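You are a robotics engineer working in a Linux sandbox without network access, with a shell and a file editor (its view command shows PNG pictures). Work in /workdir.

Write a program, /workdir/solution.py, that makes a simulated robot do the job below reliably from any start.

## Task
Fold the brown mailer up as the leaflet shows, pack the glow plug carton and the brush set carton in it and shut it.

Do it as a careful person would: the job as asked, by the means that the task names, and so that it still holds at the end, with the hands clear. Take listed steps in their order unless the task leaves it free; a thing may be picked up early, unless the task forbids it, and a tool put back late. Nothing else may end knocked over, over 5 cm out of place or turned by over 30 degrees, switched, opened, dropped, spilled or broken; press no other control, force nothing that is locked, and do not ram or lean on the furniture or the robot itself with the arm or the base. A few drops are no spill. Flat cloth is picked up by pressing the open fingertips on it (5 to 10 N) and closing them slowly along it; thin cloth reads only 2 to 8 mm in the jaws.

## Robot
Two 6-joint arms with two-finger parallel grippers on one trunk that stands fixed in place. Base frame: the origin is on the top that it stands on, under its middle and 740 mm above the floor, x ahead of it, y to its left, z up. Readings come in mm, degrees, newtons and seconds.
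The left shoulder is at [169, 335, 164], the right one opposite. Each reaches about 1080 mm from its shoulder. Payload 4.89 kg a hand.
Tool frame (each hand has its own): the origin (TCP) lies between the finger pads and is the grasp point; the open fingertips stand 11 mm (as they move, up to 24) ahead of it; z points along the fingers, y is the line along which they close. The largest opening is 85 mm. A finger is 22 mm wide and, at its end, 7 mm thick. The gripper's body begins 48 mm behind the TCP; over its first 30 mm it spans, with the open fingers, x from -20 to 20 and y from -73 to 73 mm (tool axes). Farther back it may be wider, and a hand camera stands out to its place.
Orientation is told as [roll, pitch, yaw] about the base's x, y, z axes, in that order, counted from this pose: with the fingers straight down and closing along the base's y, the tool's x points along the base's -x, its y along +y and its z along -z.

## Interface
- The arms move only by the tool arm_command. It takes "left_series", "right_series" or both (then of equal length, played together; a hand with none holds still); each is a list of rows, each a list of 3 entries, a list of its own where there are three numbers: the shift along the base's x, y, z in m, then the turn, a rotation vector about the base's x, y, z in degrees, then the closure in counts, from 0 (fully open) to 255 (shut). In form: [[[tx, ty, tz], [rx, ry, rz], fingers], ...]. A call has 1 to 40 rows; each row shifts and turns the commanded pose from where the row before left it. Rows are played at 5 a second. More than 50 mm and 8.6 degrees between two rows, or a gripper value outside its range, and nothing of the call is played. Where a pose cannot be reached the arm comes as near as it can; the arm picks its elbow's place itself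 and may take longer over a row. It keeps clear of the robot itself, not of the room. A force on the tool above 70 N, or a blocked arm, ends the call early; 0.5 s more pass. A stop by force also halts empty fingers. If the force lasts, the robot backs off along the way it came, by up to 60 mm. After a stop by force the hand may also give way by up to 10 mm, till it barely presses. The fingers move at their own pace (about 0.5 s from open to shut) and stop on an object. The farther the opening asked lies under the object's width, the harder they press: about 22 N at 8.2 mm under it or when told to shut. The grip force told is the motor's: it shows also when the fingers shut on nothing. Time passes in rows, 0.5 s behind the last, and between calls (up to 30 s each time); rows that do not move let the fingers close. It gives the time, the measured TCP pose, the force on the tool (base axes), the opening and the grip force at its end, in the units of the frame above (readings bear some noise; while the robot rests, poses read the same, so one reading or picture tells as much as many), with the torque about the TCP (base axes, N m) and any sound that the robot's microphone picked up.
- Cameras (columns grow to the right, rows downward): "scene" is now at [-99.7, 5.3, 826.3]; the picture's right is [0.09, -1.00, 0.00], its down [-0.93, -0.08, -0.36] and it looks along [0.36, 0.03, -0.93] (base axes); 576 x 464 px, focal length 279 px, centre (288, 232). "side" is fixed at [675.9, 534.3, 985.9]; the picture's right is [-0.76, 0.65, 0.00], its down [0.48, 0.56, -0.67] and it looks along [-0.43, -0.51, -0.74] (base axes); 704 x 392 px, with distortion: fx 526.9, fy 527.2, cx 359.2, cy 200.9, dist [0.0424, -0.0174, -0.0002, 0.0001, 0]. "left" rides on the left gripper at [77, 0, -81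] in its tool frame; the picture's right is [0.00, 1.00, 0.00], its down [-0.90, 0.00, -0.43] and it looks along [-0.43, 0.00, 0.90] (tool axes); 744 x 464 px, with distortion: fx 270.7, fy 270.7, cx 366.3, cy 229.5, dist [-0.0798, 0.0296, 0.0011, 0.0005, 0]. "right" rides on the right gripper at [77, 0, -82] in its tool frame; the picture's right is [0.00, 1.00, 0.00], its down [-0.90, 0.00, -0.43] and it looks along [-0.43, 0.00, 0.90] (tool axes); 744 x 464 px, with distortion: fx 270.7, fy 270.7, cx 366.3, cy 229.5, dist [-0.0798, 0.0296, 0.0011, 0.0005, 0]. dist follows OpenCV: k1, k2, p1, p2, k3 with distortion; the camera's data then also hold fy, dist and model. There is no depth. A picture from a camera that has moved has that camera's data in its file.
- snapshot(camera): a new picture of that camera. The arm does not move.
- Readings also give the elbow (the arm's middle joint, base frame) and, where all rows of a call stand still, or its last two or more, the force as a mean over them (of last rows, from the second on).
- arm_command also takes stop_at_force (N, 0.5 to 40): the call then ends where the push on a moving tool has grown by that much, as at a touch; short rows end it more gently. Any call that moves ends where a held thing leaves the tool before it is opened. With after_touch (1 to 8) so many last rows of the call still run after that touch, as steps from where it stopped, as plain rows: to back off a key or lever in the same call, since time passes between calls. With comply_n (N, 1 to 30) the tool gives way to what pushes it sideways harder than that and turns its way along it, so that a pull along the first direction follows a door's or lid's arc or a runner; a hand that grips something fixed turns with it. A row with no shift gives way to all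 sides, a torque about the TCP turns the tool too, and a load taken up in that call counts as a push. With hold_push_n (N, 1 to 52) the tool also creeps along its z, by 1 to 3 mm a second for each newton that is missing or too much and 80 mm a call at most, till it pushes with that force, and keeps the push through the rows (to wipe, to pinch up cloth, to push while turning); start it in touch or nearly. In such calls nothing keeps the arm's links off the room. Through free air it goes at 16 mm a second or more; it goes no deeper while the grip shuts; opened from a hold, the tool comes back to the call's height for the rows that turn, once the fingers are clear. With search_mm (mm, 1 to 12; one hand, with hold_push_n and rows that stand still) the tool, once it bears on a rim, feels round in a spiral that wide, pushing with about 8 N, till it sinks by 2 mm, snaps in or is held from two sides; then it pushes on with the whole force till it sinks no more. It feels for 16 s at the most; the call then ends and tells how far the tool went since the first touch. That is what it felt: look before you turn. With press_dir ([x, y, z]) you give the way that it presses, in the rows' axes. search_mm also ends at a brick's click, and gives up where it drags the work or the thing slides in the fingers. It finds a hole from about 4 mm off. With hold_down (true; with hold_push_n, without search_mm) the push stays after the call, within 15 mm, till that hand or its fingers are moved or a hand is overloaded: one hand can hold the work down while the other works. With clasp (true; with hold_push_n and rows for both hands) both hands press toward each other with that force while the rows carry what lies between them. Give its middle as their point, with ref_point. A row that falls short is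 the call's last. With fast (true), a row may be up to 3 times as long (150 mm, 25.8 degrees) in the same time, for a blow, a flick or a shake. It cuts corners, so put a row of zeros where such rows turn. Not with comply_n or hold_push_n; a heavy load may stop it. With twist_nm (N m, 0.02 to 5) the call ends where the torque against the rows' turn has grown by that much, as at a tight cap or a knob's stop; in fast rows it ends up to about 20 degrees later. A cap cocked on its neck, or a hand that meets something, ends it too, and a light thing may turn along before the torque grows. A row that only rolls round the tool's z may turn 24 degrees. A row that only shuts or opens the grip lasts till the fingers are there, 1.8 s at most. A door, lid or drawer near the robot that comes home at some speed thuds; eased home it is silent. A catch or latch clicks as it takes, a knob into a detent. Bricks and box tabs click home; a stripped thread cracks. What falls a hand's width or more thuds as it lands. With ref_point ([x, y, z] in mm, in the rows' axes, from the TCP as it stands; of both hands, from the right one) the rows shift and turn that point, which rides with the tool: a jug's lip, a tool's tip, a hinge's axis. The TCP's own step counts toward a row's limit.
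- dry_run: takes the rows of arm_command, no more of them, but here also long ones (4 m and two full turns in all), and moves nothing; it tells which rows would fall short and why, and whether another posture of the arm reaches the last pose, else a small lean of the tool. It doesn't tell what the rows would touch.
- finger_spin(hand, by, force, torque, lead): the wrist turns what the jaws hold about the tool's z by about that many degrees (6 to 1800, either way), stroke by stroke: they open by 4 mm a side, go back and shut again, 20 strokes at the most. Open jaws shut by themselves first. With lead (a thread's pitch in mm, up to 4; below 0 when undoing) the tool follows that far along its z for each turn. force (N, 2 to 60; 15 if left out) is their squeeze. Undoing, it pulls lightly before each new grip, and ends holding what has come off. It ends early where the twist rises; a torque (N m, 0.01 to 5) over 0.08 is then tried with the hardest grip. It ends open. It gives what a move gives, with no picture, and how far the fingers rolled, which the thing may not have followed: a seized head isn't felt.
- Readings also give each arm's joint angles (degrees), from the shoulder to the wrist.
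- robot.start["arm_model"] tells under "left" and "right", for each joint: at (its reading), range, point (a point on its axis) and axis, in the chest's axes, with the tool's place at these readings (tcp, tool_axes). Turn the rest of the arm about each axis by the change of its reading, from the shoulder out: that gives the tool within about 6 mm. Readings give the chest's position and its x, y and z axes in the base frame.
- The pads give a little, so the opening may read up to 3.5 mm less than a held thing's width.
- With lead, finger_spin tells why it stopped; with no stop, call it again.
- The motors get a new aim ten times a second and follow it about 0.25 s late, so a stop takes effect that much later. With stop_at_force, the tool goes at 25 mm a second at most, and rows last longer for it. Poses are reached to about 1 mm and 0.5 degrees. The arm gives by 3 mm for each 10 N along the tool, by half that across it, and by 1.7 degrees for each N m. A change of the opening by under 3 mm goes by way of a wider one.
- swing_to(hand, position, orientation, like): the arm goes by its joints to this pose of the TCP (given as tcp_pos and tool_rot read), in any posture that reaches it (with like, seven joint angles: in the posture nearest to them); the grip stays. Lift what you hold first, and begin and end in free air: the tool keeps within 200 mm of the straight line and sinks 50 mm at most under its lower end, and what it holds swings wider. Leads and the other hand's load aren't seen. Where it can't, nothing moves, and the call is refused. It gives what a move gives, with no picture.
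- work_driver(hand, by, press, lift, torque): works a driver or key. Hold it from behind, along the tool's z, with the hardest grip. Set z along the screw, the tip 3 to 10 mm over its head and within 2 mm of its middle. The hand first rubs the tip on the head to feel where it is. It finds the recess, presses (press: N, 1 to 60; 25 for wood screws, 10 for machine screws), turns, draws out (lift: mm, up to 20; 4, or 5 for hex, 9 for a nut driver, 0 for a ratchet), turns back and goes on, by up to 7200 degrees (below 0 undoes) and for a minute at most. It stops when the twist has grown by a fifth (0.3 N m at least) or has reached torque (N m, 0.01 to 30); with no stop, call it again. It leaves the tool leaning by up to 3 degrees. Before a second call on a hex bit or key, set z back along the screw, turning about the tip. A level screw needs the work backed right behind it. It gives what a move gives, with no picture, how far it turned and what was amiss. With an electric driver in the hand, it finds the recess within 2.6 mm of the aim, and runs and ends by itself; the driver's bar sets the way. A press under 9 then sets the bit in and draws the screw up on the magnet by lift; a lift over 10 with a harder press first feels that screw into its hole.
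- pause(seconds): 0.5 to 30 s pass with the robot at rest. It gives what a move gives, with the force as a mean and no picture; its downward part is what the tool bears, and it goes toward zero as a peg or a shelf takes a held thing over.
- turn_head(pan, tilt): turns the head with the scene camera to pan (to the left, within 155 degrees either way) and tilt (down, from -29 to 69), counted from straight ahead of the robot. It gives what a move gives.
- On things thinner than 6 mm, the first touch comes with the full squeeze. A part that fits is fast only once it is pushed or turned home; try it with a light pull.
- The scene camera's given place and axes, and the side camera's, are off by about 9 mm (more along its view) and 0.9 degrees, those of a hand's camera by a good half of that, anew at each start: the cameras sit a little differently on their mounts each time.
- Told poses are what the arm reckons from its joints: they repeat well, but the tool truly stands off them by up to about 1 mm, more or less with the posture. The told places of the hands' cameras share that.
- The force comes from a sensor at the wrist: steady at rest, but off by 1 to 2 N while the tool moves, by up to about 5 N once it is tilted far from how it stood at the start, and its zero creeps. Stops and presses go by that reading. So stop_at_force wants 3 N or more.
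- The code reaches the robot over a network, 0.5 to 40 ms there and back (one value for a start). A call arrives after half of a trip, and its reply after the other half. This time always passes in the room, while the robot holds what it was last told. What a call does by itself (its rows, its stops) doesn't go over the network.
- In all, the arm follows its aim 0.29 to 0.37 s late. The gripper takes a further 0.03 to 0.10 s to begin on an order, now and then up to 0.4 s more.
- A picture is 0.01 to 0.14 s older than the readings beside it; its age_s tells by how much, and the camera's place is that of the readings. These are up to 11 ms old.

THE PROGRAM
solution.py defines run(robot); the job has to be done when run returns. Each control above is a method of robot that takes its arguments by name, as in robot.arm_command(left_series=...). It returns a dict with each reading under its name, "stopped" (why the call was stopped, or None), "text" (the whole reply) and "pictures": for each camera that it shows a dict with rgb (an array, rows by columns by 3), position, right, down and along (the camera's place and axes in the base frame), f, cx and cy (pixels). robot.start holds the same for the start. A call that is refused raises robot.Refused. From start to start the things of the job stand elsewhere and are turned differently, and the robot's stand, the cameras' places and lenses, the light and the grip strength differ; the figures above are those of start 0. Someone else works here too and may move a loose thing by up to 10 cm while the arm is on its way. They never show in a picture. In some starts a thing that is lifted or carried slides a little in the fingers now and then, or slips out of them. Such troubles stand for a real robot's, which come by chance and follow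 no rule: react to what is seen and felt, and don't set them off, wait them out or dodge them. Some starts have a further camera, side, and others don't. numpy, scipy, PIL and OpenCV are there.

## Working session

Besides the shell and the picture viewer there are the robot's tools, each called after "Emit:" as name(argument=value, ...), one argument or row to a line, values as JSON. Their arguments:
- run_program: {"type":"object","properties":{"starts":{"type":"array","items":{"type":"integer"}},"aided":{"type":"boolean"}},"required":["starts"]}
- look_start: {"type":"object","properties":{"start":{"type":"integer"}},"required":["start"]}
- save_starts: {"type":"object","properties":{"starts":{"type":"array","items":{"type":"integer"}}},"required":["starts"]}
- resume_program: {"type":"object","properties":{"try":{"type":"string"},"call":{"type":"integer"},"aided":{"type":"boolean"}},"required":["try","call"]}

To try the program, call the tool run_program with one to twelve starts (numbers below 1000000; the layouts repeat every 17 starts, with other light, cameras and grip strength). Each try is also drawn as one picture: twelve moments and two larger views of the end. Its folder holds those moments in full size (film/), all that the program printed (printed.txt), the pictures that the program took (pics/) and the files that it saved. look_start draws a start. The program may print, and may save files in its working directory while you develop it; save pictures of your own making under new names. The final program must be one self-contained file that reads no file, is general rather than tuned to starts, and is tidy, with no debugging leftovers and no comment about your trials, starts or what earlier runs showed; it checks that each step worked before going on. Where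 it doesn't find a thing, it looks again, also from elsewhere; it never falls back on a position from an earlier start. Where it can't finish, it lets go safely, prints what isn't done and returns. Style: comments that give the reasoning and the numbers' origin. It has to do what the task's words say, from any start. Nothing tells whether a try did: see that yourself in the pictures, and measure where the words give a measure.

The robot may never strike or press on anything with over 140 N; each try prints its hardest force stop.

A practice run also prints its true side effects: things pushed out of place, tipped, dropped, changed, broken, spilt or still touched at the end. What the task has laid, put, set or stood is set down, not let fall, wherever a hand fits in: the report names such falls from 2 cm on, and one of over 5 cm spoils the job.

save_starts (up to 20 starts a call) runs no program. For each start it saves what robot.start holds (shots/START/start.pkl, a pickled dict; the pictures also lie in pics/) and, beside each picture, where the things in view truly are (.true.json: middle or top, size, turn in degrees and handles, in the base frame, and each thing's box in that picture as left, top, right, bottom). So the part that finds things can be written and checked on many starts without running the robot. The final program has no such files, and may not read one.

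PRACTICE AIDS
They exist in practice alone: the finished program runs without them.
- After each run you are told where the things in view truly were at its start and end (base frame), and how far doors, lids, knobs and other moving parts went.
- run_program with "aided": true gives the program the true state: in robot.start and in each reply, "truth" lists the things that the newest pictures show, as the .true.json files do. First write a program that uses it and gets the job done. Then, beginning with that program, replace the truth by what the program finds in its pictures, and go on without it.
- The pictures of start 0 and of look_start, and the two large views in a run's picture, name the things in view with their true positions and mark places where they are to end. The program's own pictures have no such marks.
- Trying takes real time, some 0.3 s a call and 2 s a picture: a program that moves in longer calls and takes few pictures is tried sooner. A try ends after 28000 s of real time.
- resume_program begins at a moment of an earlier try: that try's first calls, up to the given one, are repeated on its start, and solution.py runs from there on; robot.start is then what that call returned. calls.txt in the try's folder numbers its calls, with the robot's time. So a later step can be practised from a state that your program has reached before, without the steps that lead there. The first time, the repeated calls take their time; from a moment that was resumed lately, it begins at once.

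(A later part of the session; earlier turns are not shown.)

```bash
cd /workdir; cat src/e_plan.py
```

```text
# ---------------------------------------------------------------- planning where to work
# The arms' common reach is small, so the mailer is slid to a fit place for each step. A place is
# rated by its least margin in mm; a joint's degrees count as about what the tool moves for them.

Step = namedtuple('Step', 'needs folds sides', defaults=((1, -1),))
Way = namedtuple('Way', 'margin hand s option')
Grasp = namedtuple('Grasp', 'hand idle cam lean')
HOPELESS, ENOUGH, AMPLE = -15, 8, 25
GRID_STEP, GRID_CORNER, GRID_SHAPE = vec(18, 18, 10), vec(0, -252, -180), (22, 29, 36)
NODES = np.indices(GRID_SHAPE).reshape(3, -1).T
PLACES = GRID_CORNER + GRID_STEP * NODES
# A degree's turn moves the blank's rim by about 3 mm.
EFFORT = vec(1, 1, 3)


def mirrored(folds, s):
    return {(name[0], s * name[1]) if isinstance(name, tuple) else name: a for name, a in folds.items()}


def spread_out(points, count):
    """So many of the points, as far apart as may be."""
    chosen = list(points[:1])
    while 0 < len(chosen) < count:
        chosen.append(points[norm(points[:, None] - np.array(chosen)).min(1).argmax()])
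    return np.array(chosen).reshape(-1, 3)


def some(links, rows, columns=slice(None)):
    return links[0][rows, columns], links[1][rows, columns], links[2][columns]


def between(one, other, count):
    """Places on the straight way from one to the other, turning the short way round."""
    change = other - one
    return one + np.linspace(0, 1, count)[:, None] * vec(*change[:2], wrap(change[2]))


def effort(one, other):
    change = other - one
    change[..., 2] = wrap(change[..., 2])
    return norm(change * EFFORT)


def aloofness(spots):
    """How far outside the stretch of table on which the mailer is slid and turned."""
    return abs(spots[..., 1]) - 380


def shoved(f, spot, shift):
    """Where a push at a spot takes the flat blank: friction acts about its centre of area, at a mean 130 mm."""
    place = f.place
    for _ in range(10):
        at, centre = carried(place[None], [spot * vec(1, f.s, 0), (65, 0, 0)])[0]
        spin = np.degrees(np.cross(at - centre, shift / 10)[2] / (130 ** 2 + dot(at - centre, at - centre)))
        place = at + shift / 10 + turn(spin * UP) @ (place * vec(1, 1, 0) - at) + (place[2] + spin) * UP
    return place


class Planner:
    def __init__(self, room):
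        self.room, self.shapes, self.barred = room, {}, []

    def choices(self, step):
        """Hand, side and option for a step, without those that were lately tried in vain."""
        ways = [(hand, s, option) for option in OPTIONS[step.needs] for s in step.sides for hand in HANDS]
        return [way for way in ways if (step.needs, *way) not in self.barred] or ways

    def shape(self, folds):
        """The mailer's points, and a few of those that stand up: what lies flat passes under the robot."""
        key = str(sorted(folds.items(), key=str))
        if key not in self.shapes:
            points = card_points(folds)
            self.shapes[key] = points, spread_out(points[points[:, 2] > 12], 22)
        return self.shapes[key]

    def arm_margin(self, hand, pose, places=HERE):
        """The joints' limits are 159 (elbow, where the arm meets itself) and 175 (roll)."""
        arm = posture(hand, pose, places)
        margin = np.min([5 * (156 - arm.elbow), 2 * (arm.elbow - 15), 3 * (170 - abs(arm.roll))], 0)
        live = margin > HOPELESS
        first, last, radii = some(arm.links, live, slice(5, None))
        clear = np.minimum(lookup(self.room.free, first), lookup(self.room.free, last)) - radii
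        tips = carried(places[live], [withdrawn(pose, -tip_length(pose.w)).tcp])[:, 0]
        margin[live] = np.min([margin[live], clear.min(1), lookup(self.room.free, tips) - 12,
                               gap(some(arm.links, live, slice(4, None)), MAST, 8),
                               gap(some(arm.links, live, slice(7, None)), some(arm.links, live, slice(3)), 20)], 0)
        return margin, arm.links

    def margins(self, needs, folds, hand, s, option, places):
        f = Frame(0, 0, 0, s)
        hold, work = needs(f, mirrored(folds, s), *option)
        base = np.pad(PANELS['base'].outline, ((0, 0), (0, 1)))
        margin = lookup(self.room.inside, carried(places, base)).min(1) + 5
        if hold is None:
            other = posture(OTHER[hand], rest_pose(OTHER[hand]), 0 * places).links
        else:
            other = posture(OTHER[hand], hold, places).links
            margin = np.minimum(margin, lookup(self.room.inside, carried(places, [hold.tcp])[:, 0]) - 25)
            live = margin > HOPELESS
            margin[live] = np.minimum(margin[live], self.free_margin(OTHER[hand], [hold, withdrawn(hold, 100)], None, places[live]))
        for pose, shape in work:
            live = np.flatnonzero(margin > HOPELESS)
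            own, links = self.arm_margin(hand, pose, places[live])
            margin[live] = np.minimum(margin[live], own)
            links, live = some(links, own > HOPELESS), live[own > HOPELESS]
            if not len(live):
                break
            points, high = (carried(places[live], f.world(p)) for p in self.shape(shape))
            found = [margin[live], gap(links, some(other, live), GUARDS), lookup(self.room.free, points).min(1) + 5]
            if high.shape[1]:
                for thing in (MAST, some(links, slice(None), slice(7)), some(other, live, slice(7))):
                    found.append(ball_gap(high, thing))
            margin[live] = np.min(found, 0)
        return np.clip(margin, HOPELESS, AMPLE)

    def ways(self, step, f):
        """The ways to do a step with the mailer where it is, best first."""
        return sorted((Way(self.margins(step.needs, step.folds, *way, f.place[None])[0], *way) for way in self.choices(step)),
                      key=lambda way: -way.margin)

    def best_margins(self, step, places):
        best = np.full(len(places), float(HOPELESS))
        for way in self.choices(step):
            lacking = best < AMPLE
            if lacking.any():
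                best[lacking] = np.maximum(best[lacking], self.margins(step.needs, step.folds, *way, places[lacking]))
        return best

    def costs_from(self, place, margin):
        """The cost of sliding from the place to each node of the grid, dear where the margin is small."""
        toll = np.where(margin > HOPELESS / 2, 1 + (np.maximum(0, 12 - margin) / 3) ** 2, np.inf)
        near = np.argsort(effort(place, PLACES))[:8]
        links = [(np.full(8, len(PLACES)), near, (effort(place, PLACES[near]) + 1) * np.minimum(toll[near], 200))]
        for step in np.indices((3, 3, 3)).reshape(3, -1).T - 1:
            if step.any():
                to = np.ravel_multi_index((NODES + step).T, GRID_SHAPE, mode=('clip', 'clip', 'wrap'))
                at = np.flatnonzero(np.isfinite(toll[to]) & ((NODES[to] - NODES)[:, :2] == step[:2]).all(1))
                links.append((at, to[at], norm(step * GRID_STEP * EFFORT) * toll[to[at]]))
        at, to, cost = (np.concatenate(part) for part in zip(*links))
        costs, before = dijkstra(sparse.csr_matrix((cost, (at, to)), (len(PLACES) + 1,) * 2),
                                 indices=len(PLACES), return_predecessors=True)
        return costs[:-1], before

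    def slide(self, handle, step, then, f):
        """How to take hold of the mailer and through which places to slide it for a step; None if
        that gains nothing. Places near the middle, and those that suit the next step too, come first."""
        best, found = self.ways(step, f)[0].margin - 22, None
        rated = np.full(len(PLACES), np.nan)
        for grip in [way for way in self.ways(Step(handle, step.folds), f) if way.margin > -3][:5]:
            if best > AMPLE - 10:
                break
            costs, before = self.costs_from(f.place, self.margins(handle, step.folds, *grip[1:], PLACES))
            loss = costs / 100 + np.maximum(0, abs(PLACES[:, 1]) - 110) / 15 + max(0, ENOUGH - grip.margin)
            for batch in np.array_split(np.argsort(loss), 40):
                batch = batch[AMPLE - loss[batch] > best]
                if not len(batch):
                    break
                new = batch[np.isnan(rated[batch])]
                rated[new] = self.best_margins(step, PLACES[new])
                rated[new[rated[new] < 3]] = -np.inf
                if then:
                    new = new[rated[new] - loss[new] > best]
                    rated[new] -= np.maximum(0, 15 - self.best_margins(then, PLACES[new])) / 3
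                node = batch[np.argmax(rated[batch] - loss[batch])]
                if rated[node] - loss[node] > best:
                    best, path = rated[node] - loss[node], [node]
                    while before[path[0]] < len(PLACES):
                        path.insert(0, before[path[0]])
                    found = grip, [f.place, *PLACES[path]]
        return found and (found[0], self.straightened(handle, step.folds, *found))

    def straightened(self, handle, folds, grip, places):
        """Leave out the places that a straight slide passes just as safely."""
        margin = self.margins(handle, folds, *grip[1:], np.array(places))
        kept = [0]
        while kept[-1] < len(places) - 1:
            i = kept[-1]
            kept.append(next((k for k in range(len(places) - 1, i + 1, -1)
                              if self.margins(handle, folds, *grip[1:], between(places[i], places[k], 25)).min()
                              >= min(12, margin[i:k + 1].min()) - 1), i + 1))
        return [places[i] for i in kept]

    def push(self, f, steps_wanted):
        """The shove of the flat blank after which one of these steps is best done: hand and poses."""
        pushes = []
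        for s, nook, turned, length in itertools.product((1, -1), NOOKS, (-35, 0, 35), (25, 50, 80, 120)):
            g = f.side(s)
            after = shoved(g, vec(*nook[0], 0), length * g.axes @ heading(nook[1] + turned))
            ways = [(hand, push_way(g, nook, nook[1] + turned, length, cam)) for hand in HANDS for cam in (0, 180)]
            reach = [self.free_margin(hand, way[1::2])[0] for hand, way in ways]
            # On its way the blank must come no nearer to anything than it is.
            clear = lookup(self.room.free, carried(between(f.place, after, 6), self.shape({})[0])).min(1)
            if max(reach) > 3 and clear.min() >= min(clear[0] - 3, 10):
                pushes.append((after, length, ways[int(np.argmax(reach))]))
        if pushes:
            places, lengths, ways = zip(*pushes)
            # A shove ends some 10 mm and 5 degrees off what is foreseen, so its neighbours count too.
            misses = vec(10, 10, 5) * np.vstack([HERE, np.eye(3), -np.eye(3)])
            around = (np.array(places)[:, None] + misses).reshape(-1, 3)
            score = np.max([self.best_margins(step, around) for step in steps_wanted], 0)
            return ways[int(np.argmax(score.reshape(len(places), -1).mean(1) - np.array(lengths) / 30))]

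    def free_margin(self, hand, poses, other=None, places=HERE):
        """For these poses, carried to each of the places, with the other hand at the given pose or at rest."""
        other = posture(OTHER[hand], other or rest_pose(OTHER[hand])).links
        margin = np.full(len(places), float(AMPLE))
        for pose in poses:
            live = np.flatnonzero(margin > HOPELESS)
            own, links = self.arm_margin(hand, pose, places[live])
            margin[live] = np.minimum(margin[live], own)
            live = live[own > HOPELESS]
            margin[live] = np.minimum(margin[live], gap(some(links, own > HOPELESS), other, GUARDS))
        return margin

    def grasps(self, carton, places):
        """For a carton at each of the places, the ways to pick it up and what each is worth."""
        ways, worth = [], []
        for hand, cam, lean in itertools.product(HANDS, (0, 180), (0, 15, -15, 30, -30)):
            grasp = carton_grasp(Frame(0, 0, 0), carton, cam, lean)
            for i, idle in enumerate(idle_poses(OTHER[hand])):
                margin = self.free_margin(hand, [grasp, raised(grasp, 45)], idle, places)
                ways.append(Grasp(hand, idle, cam, lean))
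                worth.append(np.where(margin > 0, 10 + np.minimum(margin, 15) - abs(lean) / 6 - i, margin))
        return ways, np.array(worth)

    def parking(self, carton, grasp):
        """A free spot outside the folding's stretch, on the hand's own side if may be; or None."""
        room = self.room
        free = room.mat & (room.inside > 55) & (room.flat > 90)
        spots = PLAN[::4, ::4][free[::4, ::4]]
        spots = spots[(spots[:, 0] > 100) & (aloofness(spots) > 0) & (norm(abs(spots) - vec(60, 420, 0)) > 200)]
        spots = np.vstack([spots + turned * UP for turned in range(0, 360, 20)])
        held = carton_grasp(Frame(0, 0, 0), carton, grasp.cam, grasp.lean)
        margin = self.free_margin(grasp.hand, [held, raised(held, 45)], None, spots)
        roll = abs(posture(grasp.hand, held, spots).roll)
        score = 4 * margin - roll / 5 - norm(spots[:, :2] - vec(300, SIGN[grasp.hand] * 480)) / 6
        return spots[np.argmax(np.where(margin > 5, score, -np.inf))] if (margin > 5).any() else None

    def nudges(self, carton, place):
        """The shoves that bring a carton from beside an arm's foot to where it can be picked up, best first."""
        f = Frame(*place)
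        shoves = list(itertools.product((0, 90, 180, 270), (40, 70, 100)))
        after = np.array([place + length * heading(f.angle + way) for way, length in shoves])
        outward = f.local(f.origin + heading(atand(place[1] - 420 * np.sign(place[1]), place[0] - 60)))[:2]
        found = []
        for (way, length), there, worth in zip(shoves, after, self.grasps(carton, after)[1].max(0)):
            passed = carried(between(place, there, 5), carton_corners(carton))
            clear = lookup(self.room.flat, passed).min(1)
            if clear.min() < min(clear[0] - 3, 10) or lookup(self.room.inside, there) < 45:
                continue
            for hand, cam, lean in itertools.product(HANDS, (90, -90, 0, 180), (0, 20, 35)):
                poses = carton_shove(f, carton, way, length, way + cam, lean * outward)
                for i, idle in enumerate(idle_poses(OTHER[hand])):
                    margin = self.free_margin(hand, poses[:3], idle)[0]
                    if margin > -8:
                        found.append((worth + min(margin, 10) - length / 20 - i / 2 - 2 * (cam % 180 == 0), hand, idle, poses))
        return [nudge[1:] for nudge in sorted(found, key=lambda nudge: -nudge[0])]

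    def routes(self, hand, start, goal, other, card, heights):
        """Up, across and down: first the ways that keep clear of the robot, the room and the card's points."""
        def over(pose, height):
            least, top = min(5, self.free_margin(hand, [pose], other)[0] - 3), 0
            for rise in steps(0, max(0, height - pose.tcp[2]), 40)[1:]:
                if self.free_margin(hand, [raised(pose, rise)], other)[0] < least:
                    break
                top = rise
            return raised(pose, top)
        tight = []
        for via, height in itertools.product((None, (330, 0), (400, SIGN[hand] * 280), (220, 0), (480, 0)), heights):
            way = [over(start, height), over(goal, height)]
            if via:
                way.insert(1, blend(*(unwound(hand, pose) for pose in way), 0.5)._replace(tcp=vec(*via, height)))
            poses = sampled(hand, way, 45, 20)[:-1]
            margin = self.free_margin(hand, poses, other)[0]
            if len(card) and poses:
                margin = min(margin, *(ball_gap(card[None], posture(hand, pose).links)[0] for pose in poses))
            if margin >= 5:
                yield [*way, goal]
            elif margin > HOPELESS:
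                tight.append((margin, [*way, goal]))
        yield from (way for _, way in sorted(tight, key=lambda route: -route[0]))
```

```bash
cd /workdir; cat src/d_see.py
```

```text
# ---------------------------------------------------------------- pictures

def colour_masks(rgb):
    """Hues as measured: mat 170-188, card 30-35, yellow carton 38-46, blue carton 215-219."""
    hsv = cv2.cvtColor(cv2.GaussianBlur(rgb, (0, 0), 0.8).astype(np.float32) / 255, cv2.COLOR_RGB2HSV)
    hue, saturation, value = np.moveaxis(hsv, 2, 0)
    return {'mat': (abs(hue - 177) < 22) & (saturation > 0.14),
            'card': (abs(hue - 31) < 14) & (saturation > 0.24) & (saturation < 0.57),
            'white': (saturation < 0.2) & (value > 1.15 * np.median(value)),
            'yellow': (abs(hue - 44) < 12) & (saturation > 0.57),
            'blue': (abs(hue - 220) < 12) & (saturation > 0.42)}


class View:
    """A picture with its camera, its colours and the pixels that the robot itself hides."""

    def __init__(self, name, picture, links, error=np.zeros(6)):
        """error: the shift and turn by which the camera truly sits off its told place."""
        self.name, self.error, rgb = name, error, np.ascontiguousarray(picture['rgb'], np.uint8)
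        self.position, self.shape = vec(*picture['position']), rgb.shape[:2]
        self.axes = np.array([picture[k] for k in ('right', 'down', 'along')], float).T
        self.focal = vec(picture['f'], picture.get('fy', picture['f']))
        self.centre, self.dist = vec(picture['cx'], picture['cy']), picture.get('dist', np.zeros(5))
        self.picture, self.links, self.rgb = picture, links, rgb
        masks = self.masks = colour_masks(rgb)
        # Red minus blue falls sharply at the card's edge, and hardly at a shadow's.
        self.warmth = cv2.GaussianBlur(rgb[..., 0].astype(np.float32) - rgb[..., 2], (0, 0), 0.7)
        hidden = np.zeros(self.shape, np.uint8)
        for first, last, radius in zip(*links):
            balls = np.linspace(first, last, 30)
            for ball in balls[norm(balls - self.position) > radius + 25]:
                pixels, ahead = self.project(ball + (radius + 8) * BALL, clip=True)
                if ahead.any():
                    cv2.fillConvexPoly(hidden, cv2.convexHull(pixels[ahead].astype(np.int32)), 1)
        clear = masks['clear'] = hidden == 0
        # For or against a thing being in a pixel. Beyond the mat, brown may as well be the floor.
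        mat, table = ndimage.binary_erosion(masks['mat'] & clear), np.zeros(self.shape, np.float32)
        wide = cv2.findNonZero(ndimage.binary_opening(mat, iterations=2).astype(np.uint8))
        if wide is not None:
            cv2.fillConvexPoly(table, cv2.convexHull(wide), 1)
        self.evidence = {'card': masks['card'] * clear * table - mat}
        for colour in ('yellow', 'blue'):
            printed = np.select([masks[colour], masks['mat'] | masks['card']], [1, -1], 0.3) * clear
            self.evidence[colour] = cv2.GaussianBlur(printed.astype(np.float32), (0, 0), 1)

    def project(self, points, clip=False):
        """Pixels of these points, and which are in the picture."""
        local = ((points - self.position) @ self.axes - self.error[:3]) @ turn(self.error[3:])
        ahead = local[..., 2] > 5
        flat = local[..., :2] / np.maximum(local[..., 2:], 5)
        x, y, rr = flat[..., 0], flat[..., 1], np.minimum(dot(flat, flat), 3.5)
        k1, k2, p1, p2, k3 = self.dist
        flat = flat * (1 + rr * (k1 + rr * (k2 + rr * k3)))[..., None]
        flat += np.stack([2 * p1 * x * y + p2 * (rr + 2 * x * x), p1 * (rr + 2 * y * y) + 2 * p2 * x * y], -1)
        pixels = self.centre + self.focal * flat - 0.5
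        size = vec(*self.shape[::-1])
        return pixels, ahead if clip else ahead & ((pixels > 2) & (pixels < size - 3)).all(-1)

    def under(self, image, points):
        """The image's values where these points show; 0 for those outside it."""
        pixels, inside = self.project(points)
        return sample(image, pixels) * inside

    def shows(self, points, colour):
        return self.under(self.masks[colour] & self.masks['clear'], points)


def sample(image, pixels):
    return image[tuple(np.clip(pixels[..., i] + 0.5, 0, image.shape[1 - i] - 1).astype(int) for i in (1, 0))]


BALL = np.array([cosd(up) * heading(a) + sind(up) * UP for up in range(-75, 90, 30) for a in range(0, 360, 30)])


# ---------------------------------------------------------------- fitting the mailer's model to pictures
# A state is the mailer's place, then its fold angles, then each camera's error.

FOLDS = list(PANELS)[1:]
CAMERAS = ('scene', *HANDS)
RIMS = [rim_points(panel.outline, 7) for panel in PANELS.values()]
OWNER = np.concatenate([[i] * len(rim[0]) for i, rim in enumerate(RIMS)])
RIM, OUTWARD = (np.vstack(part) for part in zip(*RIMS))
# For each rim point: on the card's two faces, and 1 mm farther along the rim.
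RIM_MARKS = np.stack([RIM, RIM + CARD * UP, RIM + np.cross(UP, OUTWARD)])


def rim_marks(place, folds):
    rotation, shift = (np.array(part)[OWNER] for part in zip(*placed(folds).values()))
    return Frame(*place).world(np.einsum('nij,...nj->...ni', rotation, RIM_MARKS) + shift)


def face_points(folds):
    """Points spread evenly over the card, in the mailer's frame."""
    grid = [(x, y) for x in steps(-112, 275, 18) for y in steps(-218, 218, 18)]
    return np.array([rotation @ vec(*point, CARD) + shift for name, (rotation, shift) in placed(folds).items() for point in grid
                     if cv2.pointPolygonTest(np.float32(PANELS[name].outline), point, False) > 0])


def silhouette(view, marks):
    mask = np.zeros(view.shape, np.uint8)
    pixels = np.clip(view.project(marks[:2])[0] * 8, -2e4, 2e4).astype(np.int32)
    for i in range(len(PANELS)):
        cv2.fillConvexPoly(mask, cv2.convexHull(pixels[:, OWNER == i].reshape(-1, 2)), 1, shift=3)
    return mask


def support(views, place, folds):
    """The card-coloured area within the model's outline, less all other area there (square cm)."""
    marks = rim_marks(place, folds)
    if marks[0, :, 2].min() < -8:
        return -np.inf
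    return sum(view.evidence['card'][silhouette(view, marks) > 0].sum() * (norm(marks[0].mean(0) - view.position) / view.focal[0]) ** 2
               for view in views) / 100


def searched(views, colour, points, place, reach, swing, spacings):
    """The place within reach and swing of the given one that puts most of the points on the colour,
    and the mean evidence for it."""
    for spacing in spacings:
        shifts = steps(-reach, reach, spacing)
        tried = [place + np.array(list(itertools.product(shifts, shifts, [a]))) for a in steps(-swing, swing, spacing / 2)]
        scores = np.array([sum(view.under(view.evidence[colour], carried(places, points)).mean(1) for view in views) for places in tried])
        place, reach, swing = np.vstack(tried)[scores.argmax()], spacing, spacing
    return place, scores.max()


def mailer_near(views, place, folds, reach, swing):
    return searched(views, 'card', face_points(folds), place, reach, swing, (max(8, reach / 10), 4))[0]


def carton_in(views, carton, table):
    """The carton's place, or None. Of the patches of its colour on the table, the one that best fills
    its outline and does not reach beyond it."""
    size, found = vec(*carton.size), []
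    rim, outward = rim_points(carton_corners(carton)[:, :2], 12)
    hull = np.vstack([rim - outward, rim - outward + size * UP, rim / 2 + size * UP])
    for patch in blobs(np.any([view.shows(PLAN + size * UP, carton.colour) for view in views], 0) & table, 500)[:4]:
        place, score = searched(views, carton.colour, hull, PLAN[patch].mean(0), 42, 90, (14, 5, 1.5))
        filling, beyond = (max(view.shows(carried(place[None], points), carton.colour).mean() for view in views)
                           for points in (0.7 * rim + size * UP, rim + 30 * outward))
        if filling > 0.25 and beyond < 0.25 and score > 0.25:
            found.append((score, place))
    return max(found, key=lambda one: one[0])[1] if found else None


def edges(view, marks, reach):
    """For the rim points on the model's outline, the card's edge within reach (pixels) in the picture:
    each point's face and number, its outward normal, and how far out the edge is on that normal."""
    pixels, inside = view.project(marks)
    along = pixels[2] - pixels[0]
    normal = along[:, ::-1] * (1, -1) / np.maximum(norm(along), 1e-6)[:, None]
    mask, distance = silhouette(view, marks), norm(marks[0] - view.position)
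    normal *= np.where(sample(mask, pixels[0] + 4 * normal), -1, 1)[:, None]
    face = (dot(pixels[1] - pixels[0], normal) > 0).astype(int)
    start = pixels[face, np.arange(len(face))]
    free = ~sample(mask, start + vec(1.6, 3, 5)[:, None, None] * normal).any(0)
    index = np.flatnonzero(free & inside[0] & (norm(along) > 0.2 * view.focal[0] / distance))
    start, normal = start[index], normal[index]
    offsets = steps(-reach - 1, reach + 1, 0.25)
    lines = start[:, None] + offsets[:, None] * normal[:, None]
    profile = ndimage.map_coordinates(view.warmth, np.moveaxis(lines, 2, 0)[::-1], order=1, mode='nearest')
    fall = profile[:, :-8] - profile[:, 8:]
    best = np.argmax(fall, 1)
    found = start + offsets[4 + best, None] * normal
    inner, outer = found - 3 * normal, found + 3 * normal
    good = (fall.max(1) > 14) & (abs(offsets[4 + best]) < reach)
    good &= sample(view.masks['card'], inner) & sample(view.masks['mat'], outer)
    return face[index][good], index[good], normal[good], dot(found, normal)[good]


def fitted(views, state, given, spread):
    """Gauss-Newton on the outline's edges; spread is how far each figure may be off the given one.
    Returns the state and the number of edge points that it explains."""
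    def marks(state):
        for view in views:
            view.error = state[-18:].reshape(3, 6)[CAMERAS.index(view.name)]
        return rim_marks(state[:3], dict(zip(FOLDS, state[3:])))

    def misses(state):
        points = marks(state)
        return np.concatenate([dot(view.project(points[face, index])[0], normal) - out
                               for view, (face, index, normal, out) in zip(views, found)])
    free = np.eye(len(state))[spread > 0]
    for reach in (10, 7, 5, 4, 3, 3):
        points = marks(state)
        found = [edges(view, points, reach) for view in views]
        for _ in range(2):
            miss = misses(state)
            slopes = np.array([(misses(state + 0.05 * unit) - miss) / 0.05 for unit in free])
            weighted, prior = slopes / (1 + (4 * miss / reach) ** 2), (free @ spread) ** -2.0
            inverse = np.linalg.inv(weighted @ slopes.T + np.diag(prior))
            state = state - inverse @ (weighted @ miss + prior * (free @ (state - given))) @ free
    return state, int((abs(misses(state)) < 1).sum())


def blank_in(views, table):
    """Roughly where the flat blank lies; a part of it may be under an arm."""
    card = np.any([view.under(view.evidence['card'], PLAN) > 0 for view in views], 0) & table
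    patches = blobs(ndimage.binary_opening(card, iterations=2), 8000)
    if not patches:
        raise Trouble('the mailer was not found')
    return mailer_near(views, PLAN[patches[0]].mean(0), {}, 170, 180)


def calibrated(views, place):
    """The flat blank's place and the cameras' errors, whose spreads are those that the robot's data name.
    Each camera starts from the shift that it shows on its own."""
    flat, errors = np.zeros(len(FOLDS)), []
    for name in CAMERAS:
        own = [view for view in views if view.name == name][-1:]
        errors += [(place - mailer_near(own, place, {}, 48, 4)) * (1, 1, 0) @ own[0].axes, np.zeros(3)]
    spread = np.concatenate([(30, 30, 10), flat, (5, 5, 12, 0.5, 0.5, 0.5), (3, 3, 8, 0.3, 0.3, 0.3) * 2])
    state, given = np.concatenate([place, flat, *errors]), np.concatenate([place, flat, np.zeros(18)])
    for _ in range(2):
        state, edge_count = fitted(views, state, given, spread)
    if edge_count < 500:
        raise Trouble("the blank's outline was not found")
    calibrated.n = edge_count
    return state[:3], state[-18:]


def refolded(views, place, folds):
    """Try each crease at other angles. It takes a clear gain to leave the angle that is expected."""
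    for name in FOLDS:
        angles = np.array([folds[name], *range(-30, 131, 10)])
        scores = np.array([support(views, place, {**folds, name: a}) for a in angles])
        folds = {**folds, name: angles[np.argmax(scores - 6 * (angles != angles[0]) - abs(angles - angles[0]) / 10)]}
    return folds


def mailer_in(views, place, folds, errors):
    """The mailer's place and folds, starting from the expected ones; None if no outline fits.
    Somebody may have moved it by 100 mm, so the second search is that much wider."""
    spread = np.concatenate([(10, 10, 5), np.full(len(FOLDS), 4), np.zeros(18)])
    for reach, swing in ((16, 6), (130, 45)):
        found = mailer_near(views, place, folds, reach, swing), folds
        for _ in range(2):
            state = np.concatenate([found[0], list(found[1].values()), errors])
            state, edge_count = fitted(views, state, state, spread)
            found = state[:3], refolded(views, state[:3], dict(zip(FOLDS, state[3:].round())))
        marks = rim_marks(*found)
        covered = np.concatenate([view.evidence['card'][silhouette(view, marks) > 0] for view in views])
        mailer_in.stats = edge_count, (covered < 0).sum() / max(1, (covered > 0).sum())
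        if edge_count > 60 and (covered < 0).sum() < 0.025 * (covered > 0).sum():
            return found


# ---------------------------------------------------------------- the table and what stands on it

CELL = 5
CORNER = vec(-500, -850, 0)
PLAN = CORNER + CELL * np.moveaxis(np.indices((270, 340, 1)), 0, -1)[:, :, 0]


def seen(views, colour):
    return np.any([view.shows(PLAN, colour) for view in views], 0)


def filled(points):
    """The convex hull of these points, on the plan."""
    mask = np.zeros(PLAN.shape[:2], np.uint8)
    cells = np.round((points - CORNER)[:, 1::-1] / CELL).astype(np.int32)
    return cv2.fillConvexPoly(mask, cv2.convexHull(cells), 1) > 0


def blobs(mask, least):
    """The patches of a plan mask that are larger than `least` square millimetres, largest first."""
    labels, count = ndimage.label(mask)
    sizes = np.bincount(labels.ravel())
    return [labels == i for i in sorted(range(1, count + 1), key=lambda i: -sizes[i]) if sizes[i] * CELL ** 2 > least]


def grown(mask, by):
    return ndimage.distance_transform_edt(~mask) * CELL <= by


def lookup(field, points):
    cells = np.round((points - CORNER) / CELL).astype(int)
    return field[tuple(np.clip(cells[..., i], 0, n - 1) for i, n in enumerate(field.shape))]


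class Room:
    """Where the table ends and how far everything else is from any point above it."""

    def __init__(self, views):
        self.mat = ndimage.binary_opening(seen(views, 'mat'), iterations=2)
        near = [patch for patch in blobs(self.mat, 8000) if norm(PLAN[patch]).min() < 600]
        if not near:
            raise Trouble('the table was not found')
        table = filled(PLAN[np.any(near, 0)])
        self.inside = CELL * (ndimage.distance_transform_edt(table) - ndimage.distance_transform_edt(~table))
        self.height = self.flat = self.free = None

    def furnish(self, views, covered):
        """covered: the part of the plan that the mailer and the cartons cover."""
        self.height = np.zeros(covered.shape)
        strange = seen(views, 'clear') & ~seen(views, 'mat') & ~grown(covered, 15) & (self.inside > 25)
        # The leaflet leans back from its foot by 36 degrees; the other things count as 110 mm high.
        sheets = blobs(ndimage.binary_opening(strange & seen(views, 'white')), 3000)
        if sheets:
            pieces = [sheet for sheet in sheets if norm(PLAN[sheet].mean(0) - PLAN[sheets[0]].mean(0)) < 380]
            leaflet = filled(PLAN[np.any(pieces, 0)])
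            self.height = np.minimum(ndimage.distance_transform_edt(leaflet) * CELL * 1.38, 270)
            strange &= ~grown(leaflet, 25)
        for patch in blobs(ndimage.binary_opening(strange, iterations=3), 1500):
            self.height[patch] = 110
        self.arrange([])

    def arrange(self, footprints, blank=None):
        """Work the distances out anew, with cartons and the flat blank on these parts of the plan."""
        height = np.max([self.height] + [25 * footprint for footprint in footprints], 0)
        solid = height[..., None] > CELL * np.arange(66)
        taken = height > 0 if blank is None else (height > 0) | blank
        self.flat = CELL * ndimage.distance_transform_edt(~taken) - CELL / 2
        self.free = CELL * ndimage.distance_transform_edt(~solid).astype(np.float32) - CELL / 2
```

```bash
cd /workdir; ls runs | tail -5; ls runs/072_start4 runs/072_start4/film; cut -c1-200 runs/072_start4/log.txt | grep -v dry_run | head -70
```

```text
071_start7
071_start8
071_start9
072_start12
072_start4
runs/072_start4:
calls.txt
film
film.png
log.txt
look019.pkl
look040.pkl
look071.pkl
pics
printed.txt
solution.py

runs/072_start4/film:
00_0s.png
01_9s.png
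02_19s.png
03_24s.png
04_34s.png
05_45s.png
06_62s.png
07_72s.png
08_92s.png
09_100s.png
10_113s.png
11_129s.png
#1 turn_head {'pan': 0, 'tilt': 69}
#2 scene  at[242.0, 14.0, 2.0] 204 tilt0
#3 2s l1 tip[-391.4 -509.   369.5] F[0.2 0.1 0.2] w85.2 oF[ 0.2 -0.4 -0.7] el98 j7 -53 
#4 3s r1 tip[ 95.9 618.1 369.9] F[ 0.3 -0.8 -0.3] w85.2 oF[0.5 0.1 0.4] el100 j7 -46 
#5 6s l12 tip[-263.3 -200.5  320. ] F[-0.5  1.8  0.6] w0.0 oF[ 0.1 -0.5 -0.3] el99 j7 24 
#6 9s r12 tip[-16.3 355.2 320.2] F[-1.3  0.5  2.1] w0.0 oF[-0.6  1.5  0.8] el99 j7 24 
#7 scene  at[242.0, 14.0, 2.0] 204 tilt0
#8 left  at[242.0, 14.0, 2.0] 204 tilt0
#9 right  at[242.0, 14.0, 2.0] 204 tilt0
#11 19s l22 tip[-36.2 -12.3 285.2] F[-0.2 -0.1 -0.1] w0.0 oF[-0.7  1.1  2.7] el105 j7 -47 
#12 left  at[242.0, 14.0, 2.0] 204 tilt0
#14 24s l22 tip[-263.5 -200.7  319.6] F[0.1 1.5 0.6] w0.0 oF[-0.9  0.7  2.7] el99 j7 24 
#16 29s r22 tip[  4.   78.8 285.4] F[ 0.2 -0.6  0.3] w0.0 oF[-0.6  1.5  0.9] el107 j7 -49 
#17 right  at[242.0, 14.0, 2.0] 204 tilt0
#19 34s r22 tip[-16.  355.6 319.5] F[-1.1  0.8  2.2] w0.0 oF[-0.8  1.6  0.4] el99 j7 24 
#19 look  at[ 241.   14. -156.] err[ 0.6 -0.5] 0.4
grasp glow plug carton [  21.6 -254.9  -83.8] left [ 272.2 -723.1  380. ] (180, 0) 23.0
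#21 40s r12 tip[272.4 685.6 356.5] F[ 0.5 -1.  -0.3] w0.0 oF[-1.   1.7  0.6] el101 j7 -2 
#23 45s l22 tip[310.  157.1  59.2] F[ 0.3 -0.5 -0.6] w75.7 oF[ 0.3 -0.5  0. ] el89 j7 -2 
#25 left  at[242.0, 14.0, 2.0] 204 tilt0
hover [  21.6 -254.9  -83.8] [  21.  -252.9  -80. ]
#26 46s l1 tip[309.6 155.4  44.6] F[ 0.1 -0.4  0. ] w75.7 oF[ 0.  -0.4  0. ] el90 j7 2 
#27 48s l6 tip[309.4 155.1  14.1] F[ 0.1  0.3 -0.2] w75.7 oF[-0.1 -0.2  0.2] el92 j7 2 
#28 50s l1 tip[309.4 155.1   8.4] F[ 0.2  0.2 -0.2] w52.0 oF[ 0.4 -0.2  0.2] el92 j7 2 
park [320. 590.  60.]
#30 55s l25 tip[-304.7 -494.2   32.2] F[ 0.   0.1 -1.8] w52.0 oF[ 0.3 -0.3  0. ] el149 j7 1 
#31 56s l2 tip[-305.8 -494.1    8.6] F[-0.8 -0.3  2.8] w52.0 oF[ 0.2 -0.8  0. ] el151 j7 1 
#32 57s l1 tip[-305.5 -493.9   13.7] F[-0.3 -0.1 -0.1] w76.4 oF[ 0.3 -0.7  0.4] el151 j7 1 
#33 58s l1 tip[-304.9 -493.7   57.9] F[ 0.3 -0.3 -0.6] w76.4 oF[ 0.2 -0.6  0.1] el147 j7 1 
#35 62s l13 tip[-263.5 -200.7  319.9] F[-1.   1.5  0.5] w0.0 oF[ 0.3 -0.5  0. ] el99 j7 24 
#37 65s r12 tip[-15.9 355.1 319.9] F[-0.8  1.2  2.2] w0.0 oF[-0.9  1.   0.6] el99 j7 24 
#38 scene  at[242.0, 14.0, 2.0] 204 tilt0
#39 left  at[242.0, 14.0, 2.0] 204 tilt0
#40 right  at[242.0, 14.0, 2.0] 204 tilt0
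#40 look  at[ 241.   14. -156.] err[ 0.7 -0.6] 0.5
grasp brush set carton [ 95.6 269.9 -16.5] right [-66.5 767.7 380. ] (0, 30) 17.0
#42 72s l17 tip[ -24.5 -813.7  356.8] F[-0.2 -0.4 -0.4] w0.0 oF[-1.   1.3  2.5] el101 j7 -1 
#44 79s r31 tip[  28.3 -290.3   63.1] F[ 0.5 -0.6  1. ] w72.0 oF[-0.2 -0.1 -0.2] el91 j7 -100 
#46 right  at[242.0, 14.0, 2.0] 204 tilt0
hover [ 95.6 269.9 -16.5] [ 98.6 270.9 -16.8]
#47 80s r1 tip[  25.4 -289.9   48.2] F[ 0.1 -0.2  0.3] w72.0 oF[-0.  -0.1  0.1] el92 j7 -100 
#48 82s r6 tip[  25.4 -290.2   17.7] F[ 1.1 -0.9  0.7] w72.0 oF[-0.1  0.1 -0.2] el93 j7 -100 
#49 84s r1 tip[  27.3 -292.    13. ] F[ 0.4 -0.8  0.8] w48.0 oF[-0.   0.4 -0.4] el93 j7 -100 
park [ 320. -490.   60.]
#51 92s r37 tip[134.9 493.7  36.6] F[ 0.  -2.1 -1.3] w48.0 oF[ 0.1 -0.5 -0.6] el148 j7 105 
#52 93s r2 tip[134.6 494.4  19.7] F[ 7.1 -1.8 27.8] w48.0 oF[ 0.4  0.  -0.2] el149 j7 106 
#53 95s r1 tip[132.  492.4  24.7] F[-0.2 -1.9 -1.1] w72.0 oF[ 0.4  0.1 -0.3] el149 j7 106 
#54 96s r2 tip[133.1 493.   68.2] F[ 0.  -1.4 -1.3] w72.0 oF[ 0.4  0.  -0.6] el146 j7 105 
#56 100s r18 tip[-16.  356.6 319.8] F[-0.3  0.7  2.1] w0.0 oF[ 0.3  0.5 -0.2] el99 j7 24 
#58 104s l17 tip[-263.7 -200.6  320.3] F[-0.4  1.  -0.1] w0.0 oF[-1.1  0.6  2.4] el99 j7 24 
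#59 scene  at[381.0, -365.0, 2.0] 216 tilt0
#60 left  at[381.0, -365.0, 2.0] 216 tilt0
#61 right  at[381.0, -365.0, 2.0] 216 tilt0
#63 113s l22 tip[-151.4 -396.3  286.3] F[-0.  -0.4 -0.2] w0.0 oF[-0.7  1.5  2.5] el105 j7 -48 
#64 left  at[381.0, -365.0, 2.0] 216 tilt0
#66 118s l22 tip[-410.4 -529.7  320.2] F[-0.1  1.6  0.2] w0.0 oF[-0.6  0.8  2.8] el99 j7 24 
#68 124s r22 tip[ -92.7 -316.2  287.5] F[0.5 0.2 0. ] w0.0 oF[-0.1  1.1  0.1] el106 j7 -48 
#69 right  at[381.0, -365.0, 2.0] 216 tilt0
#71 129s r22 tip[-51.5 -36.6 319.4] F[-0.1  0.6  2.9] w0.0 oF[-0.2  1.4 -0.1] el99 j7 24 
#71 LOST (36, np.float64(1.4660034218363855))
```

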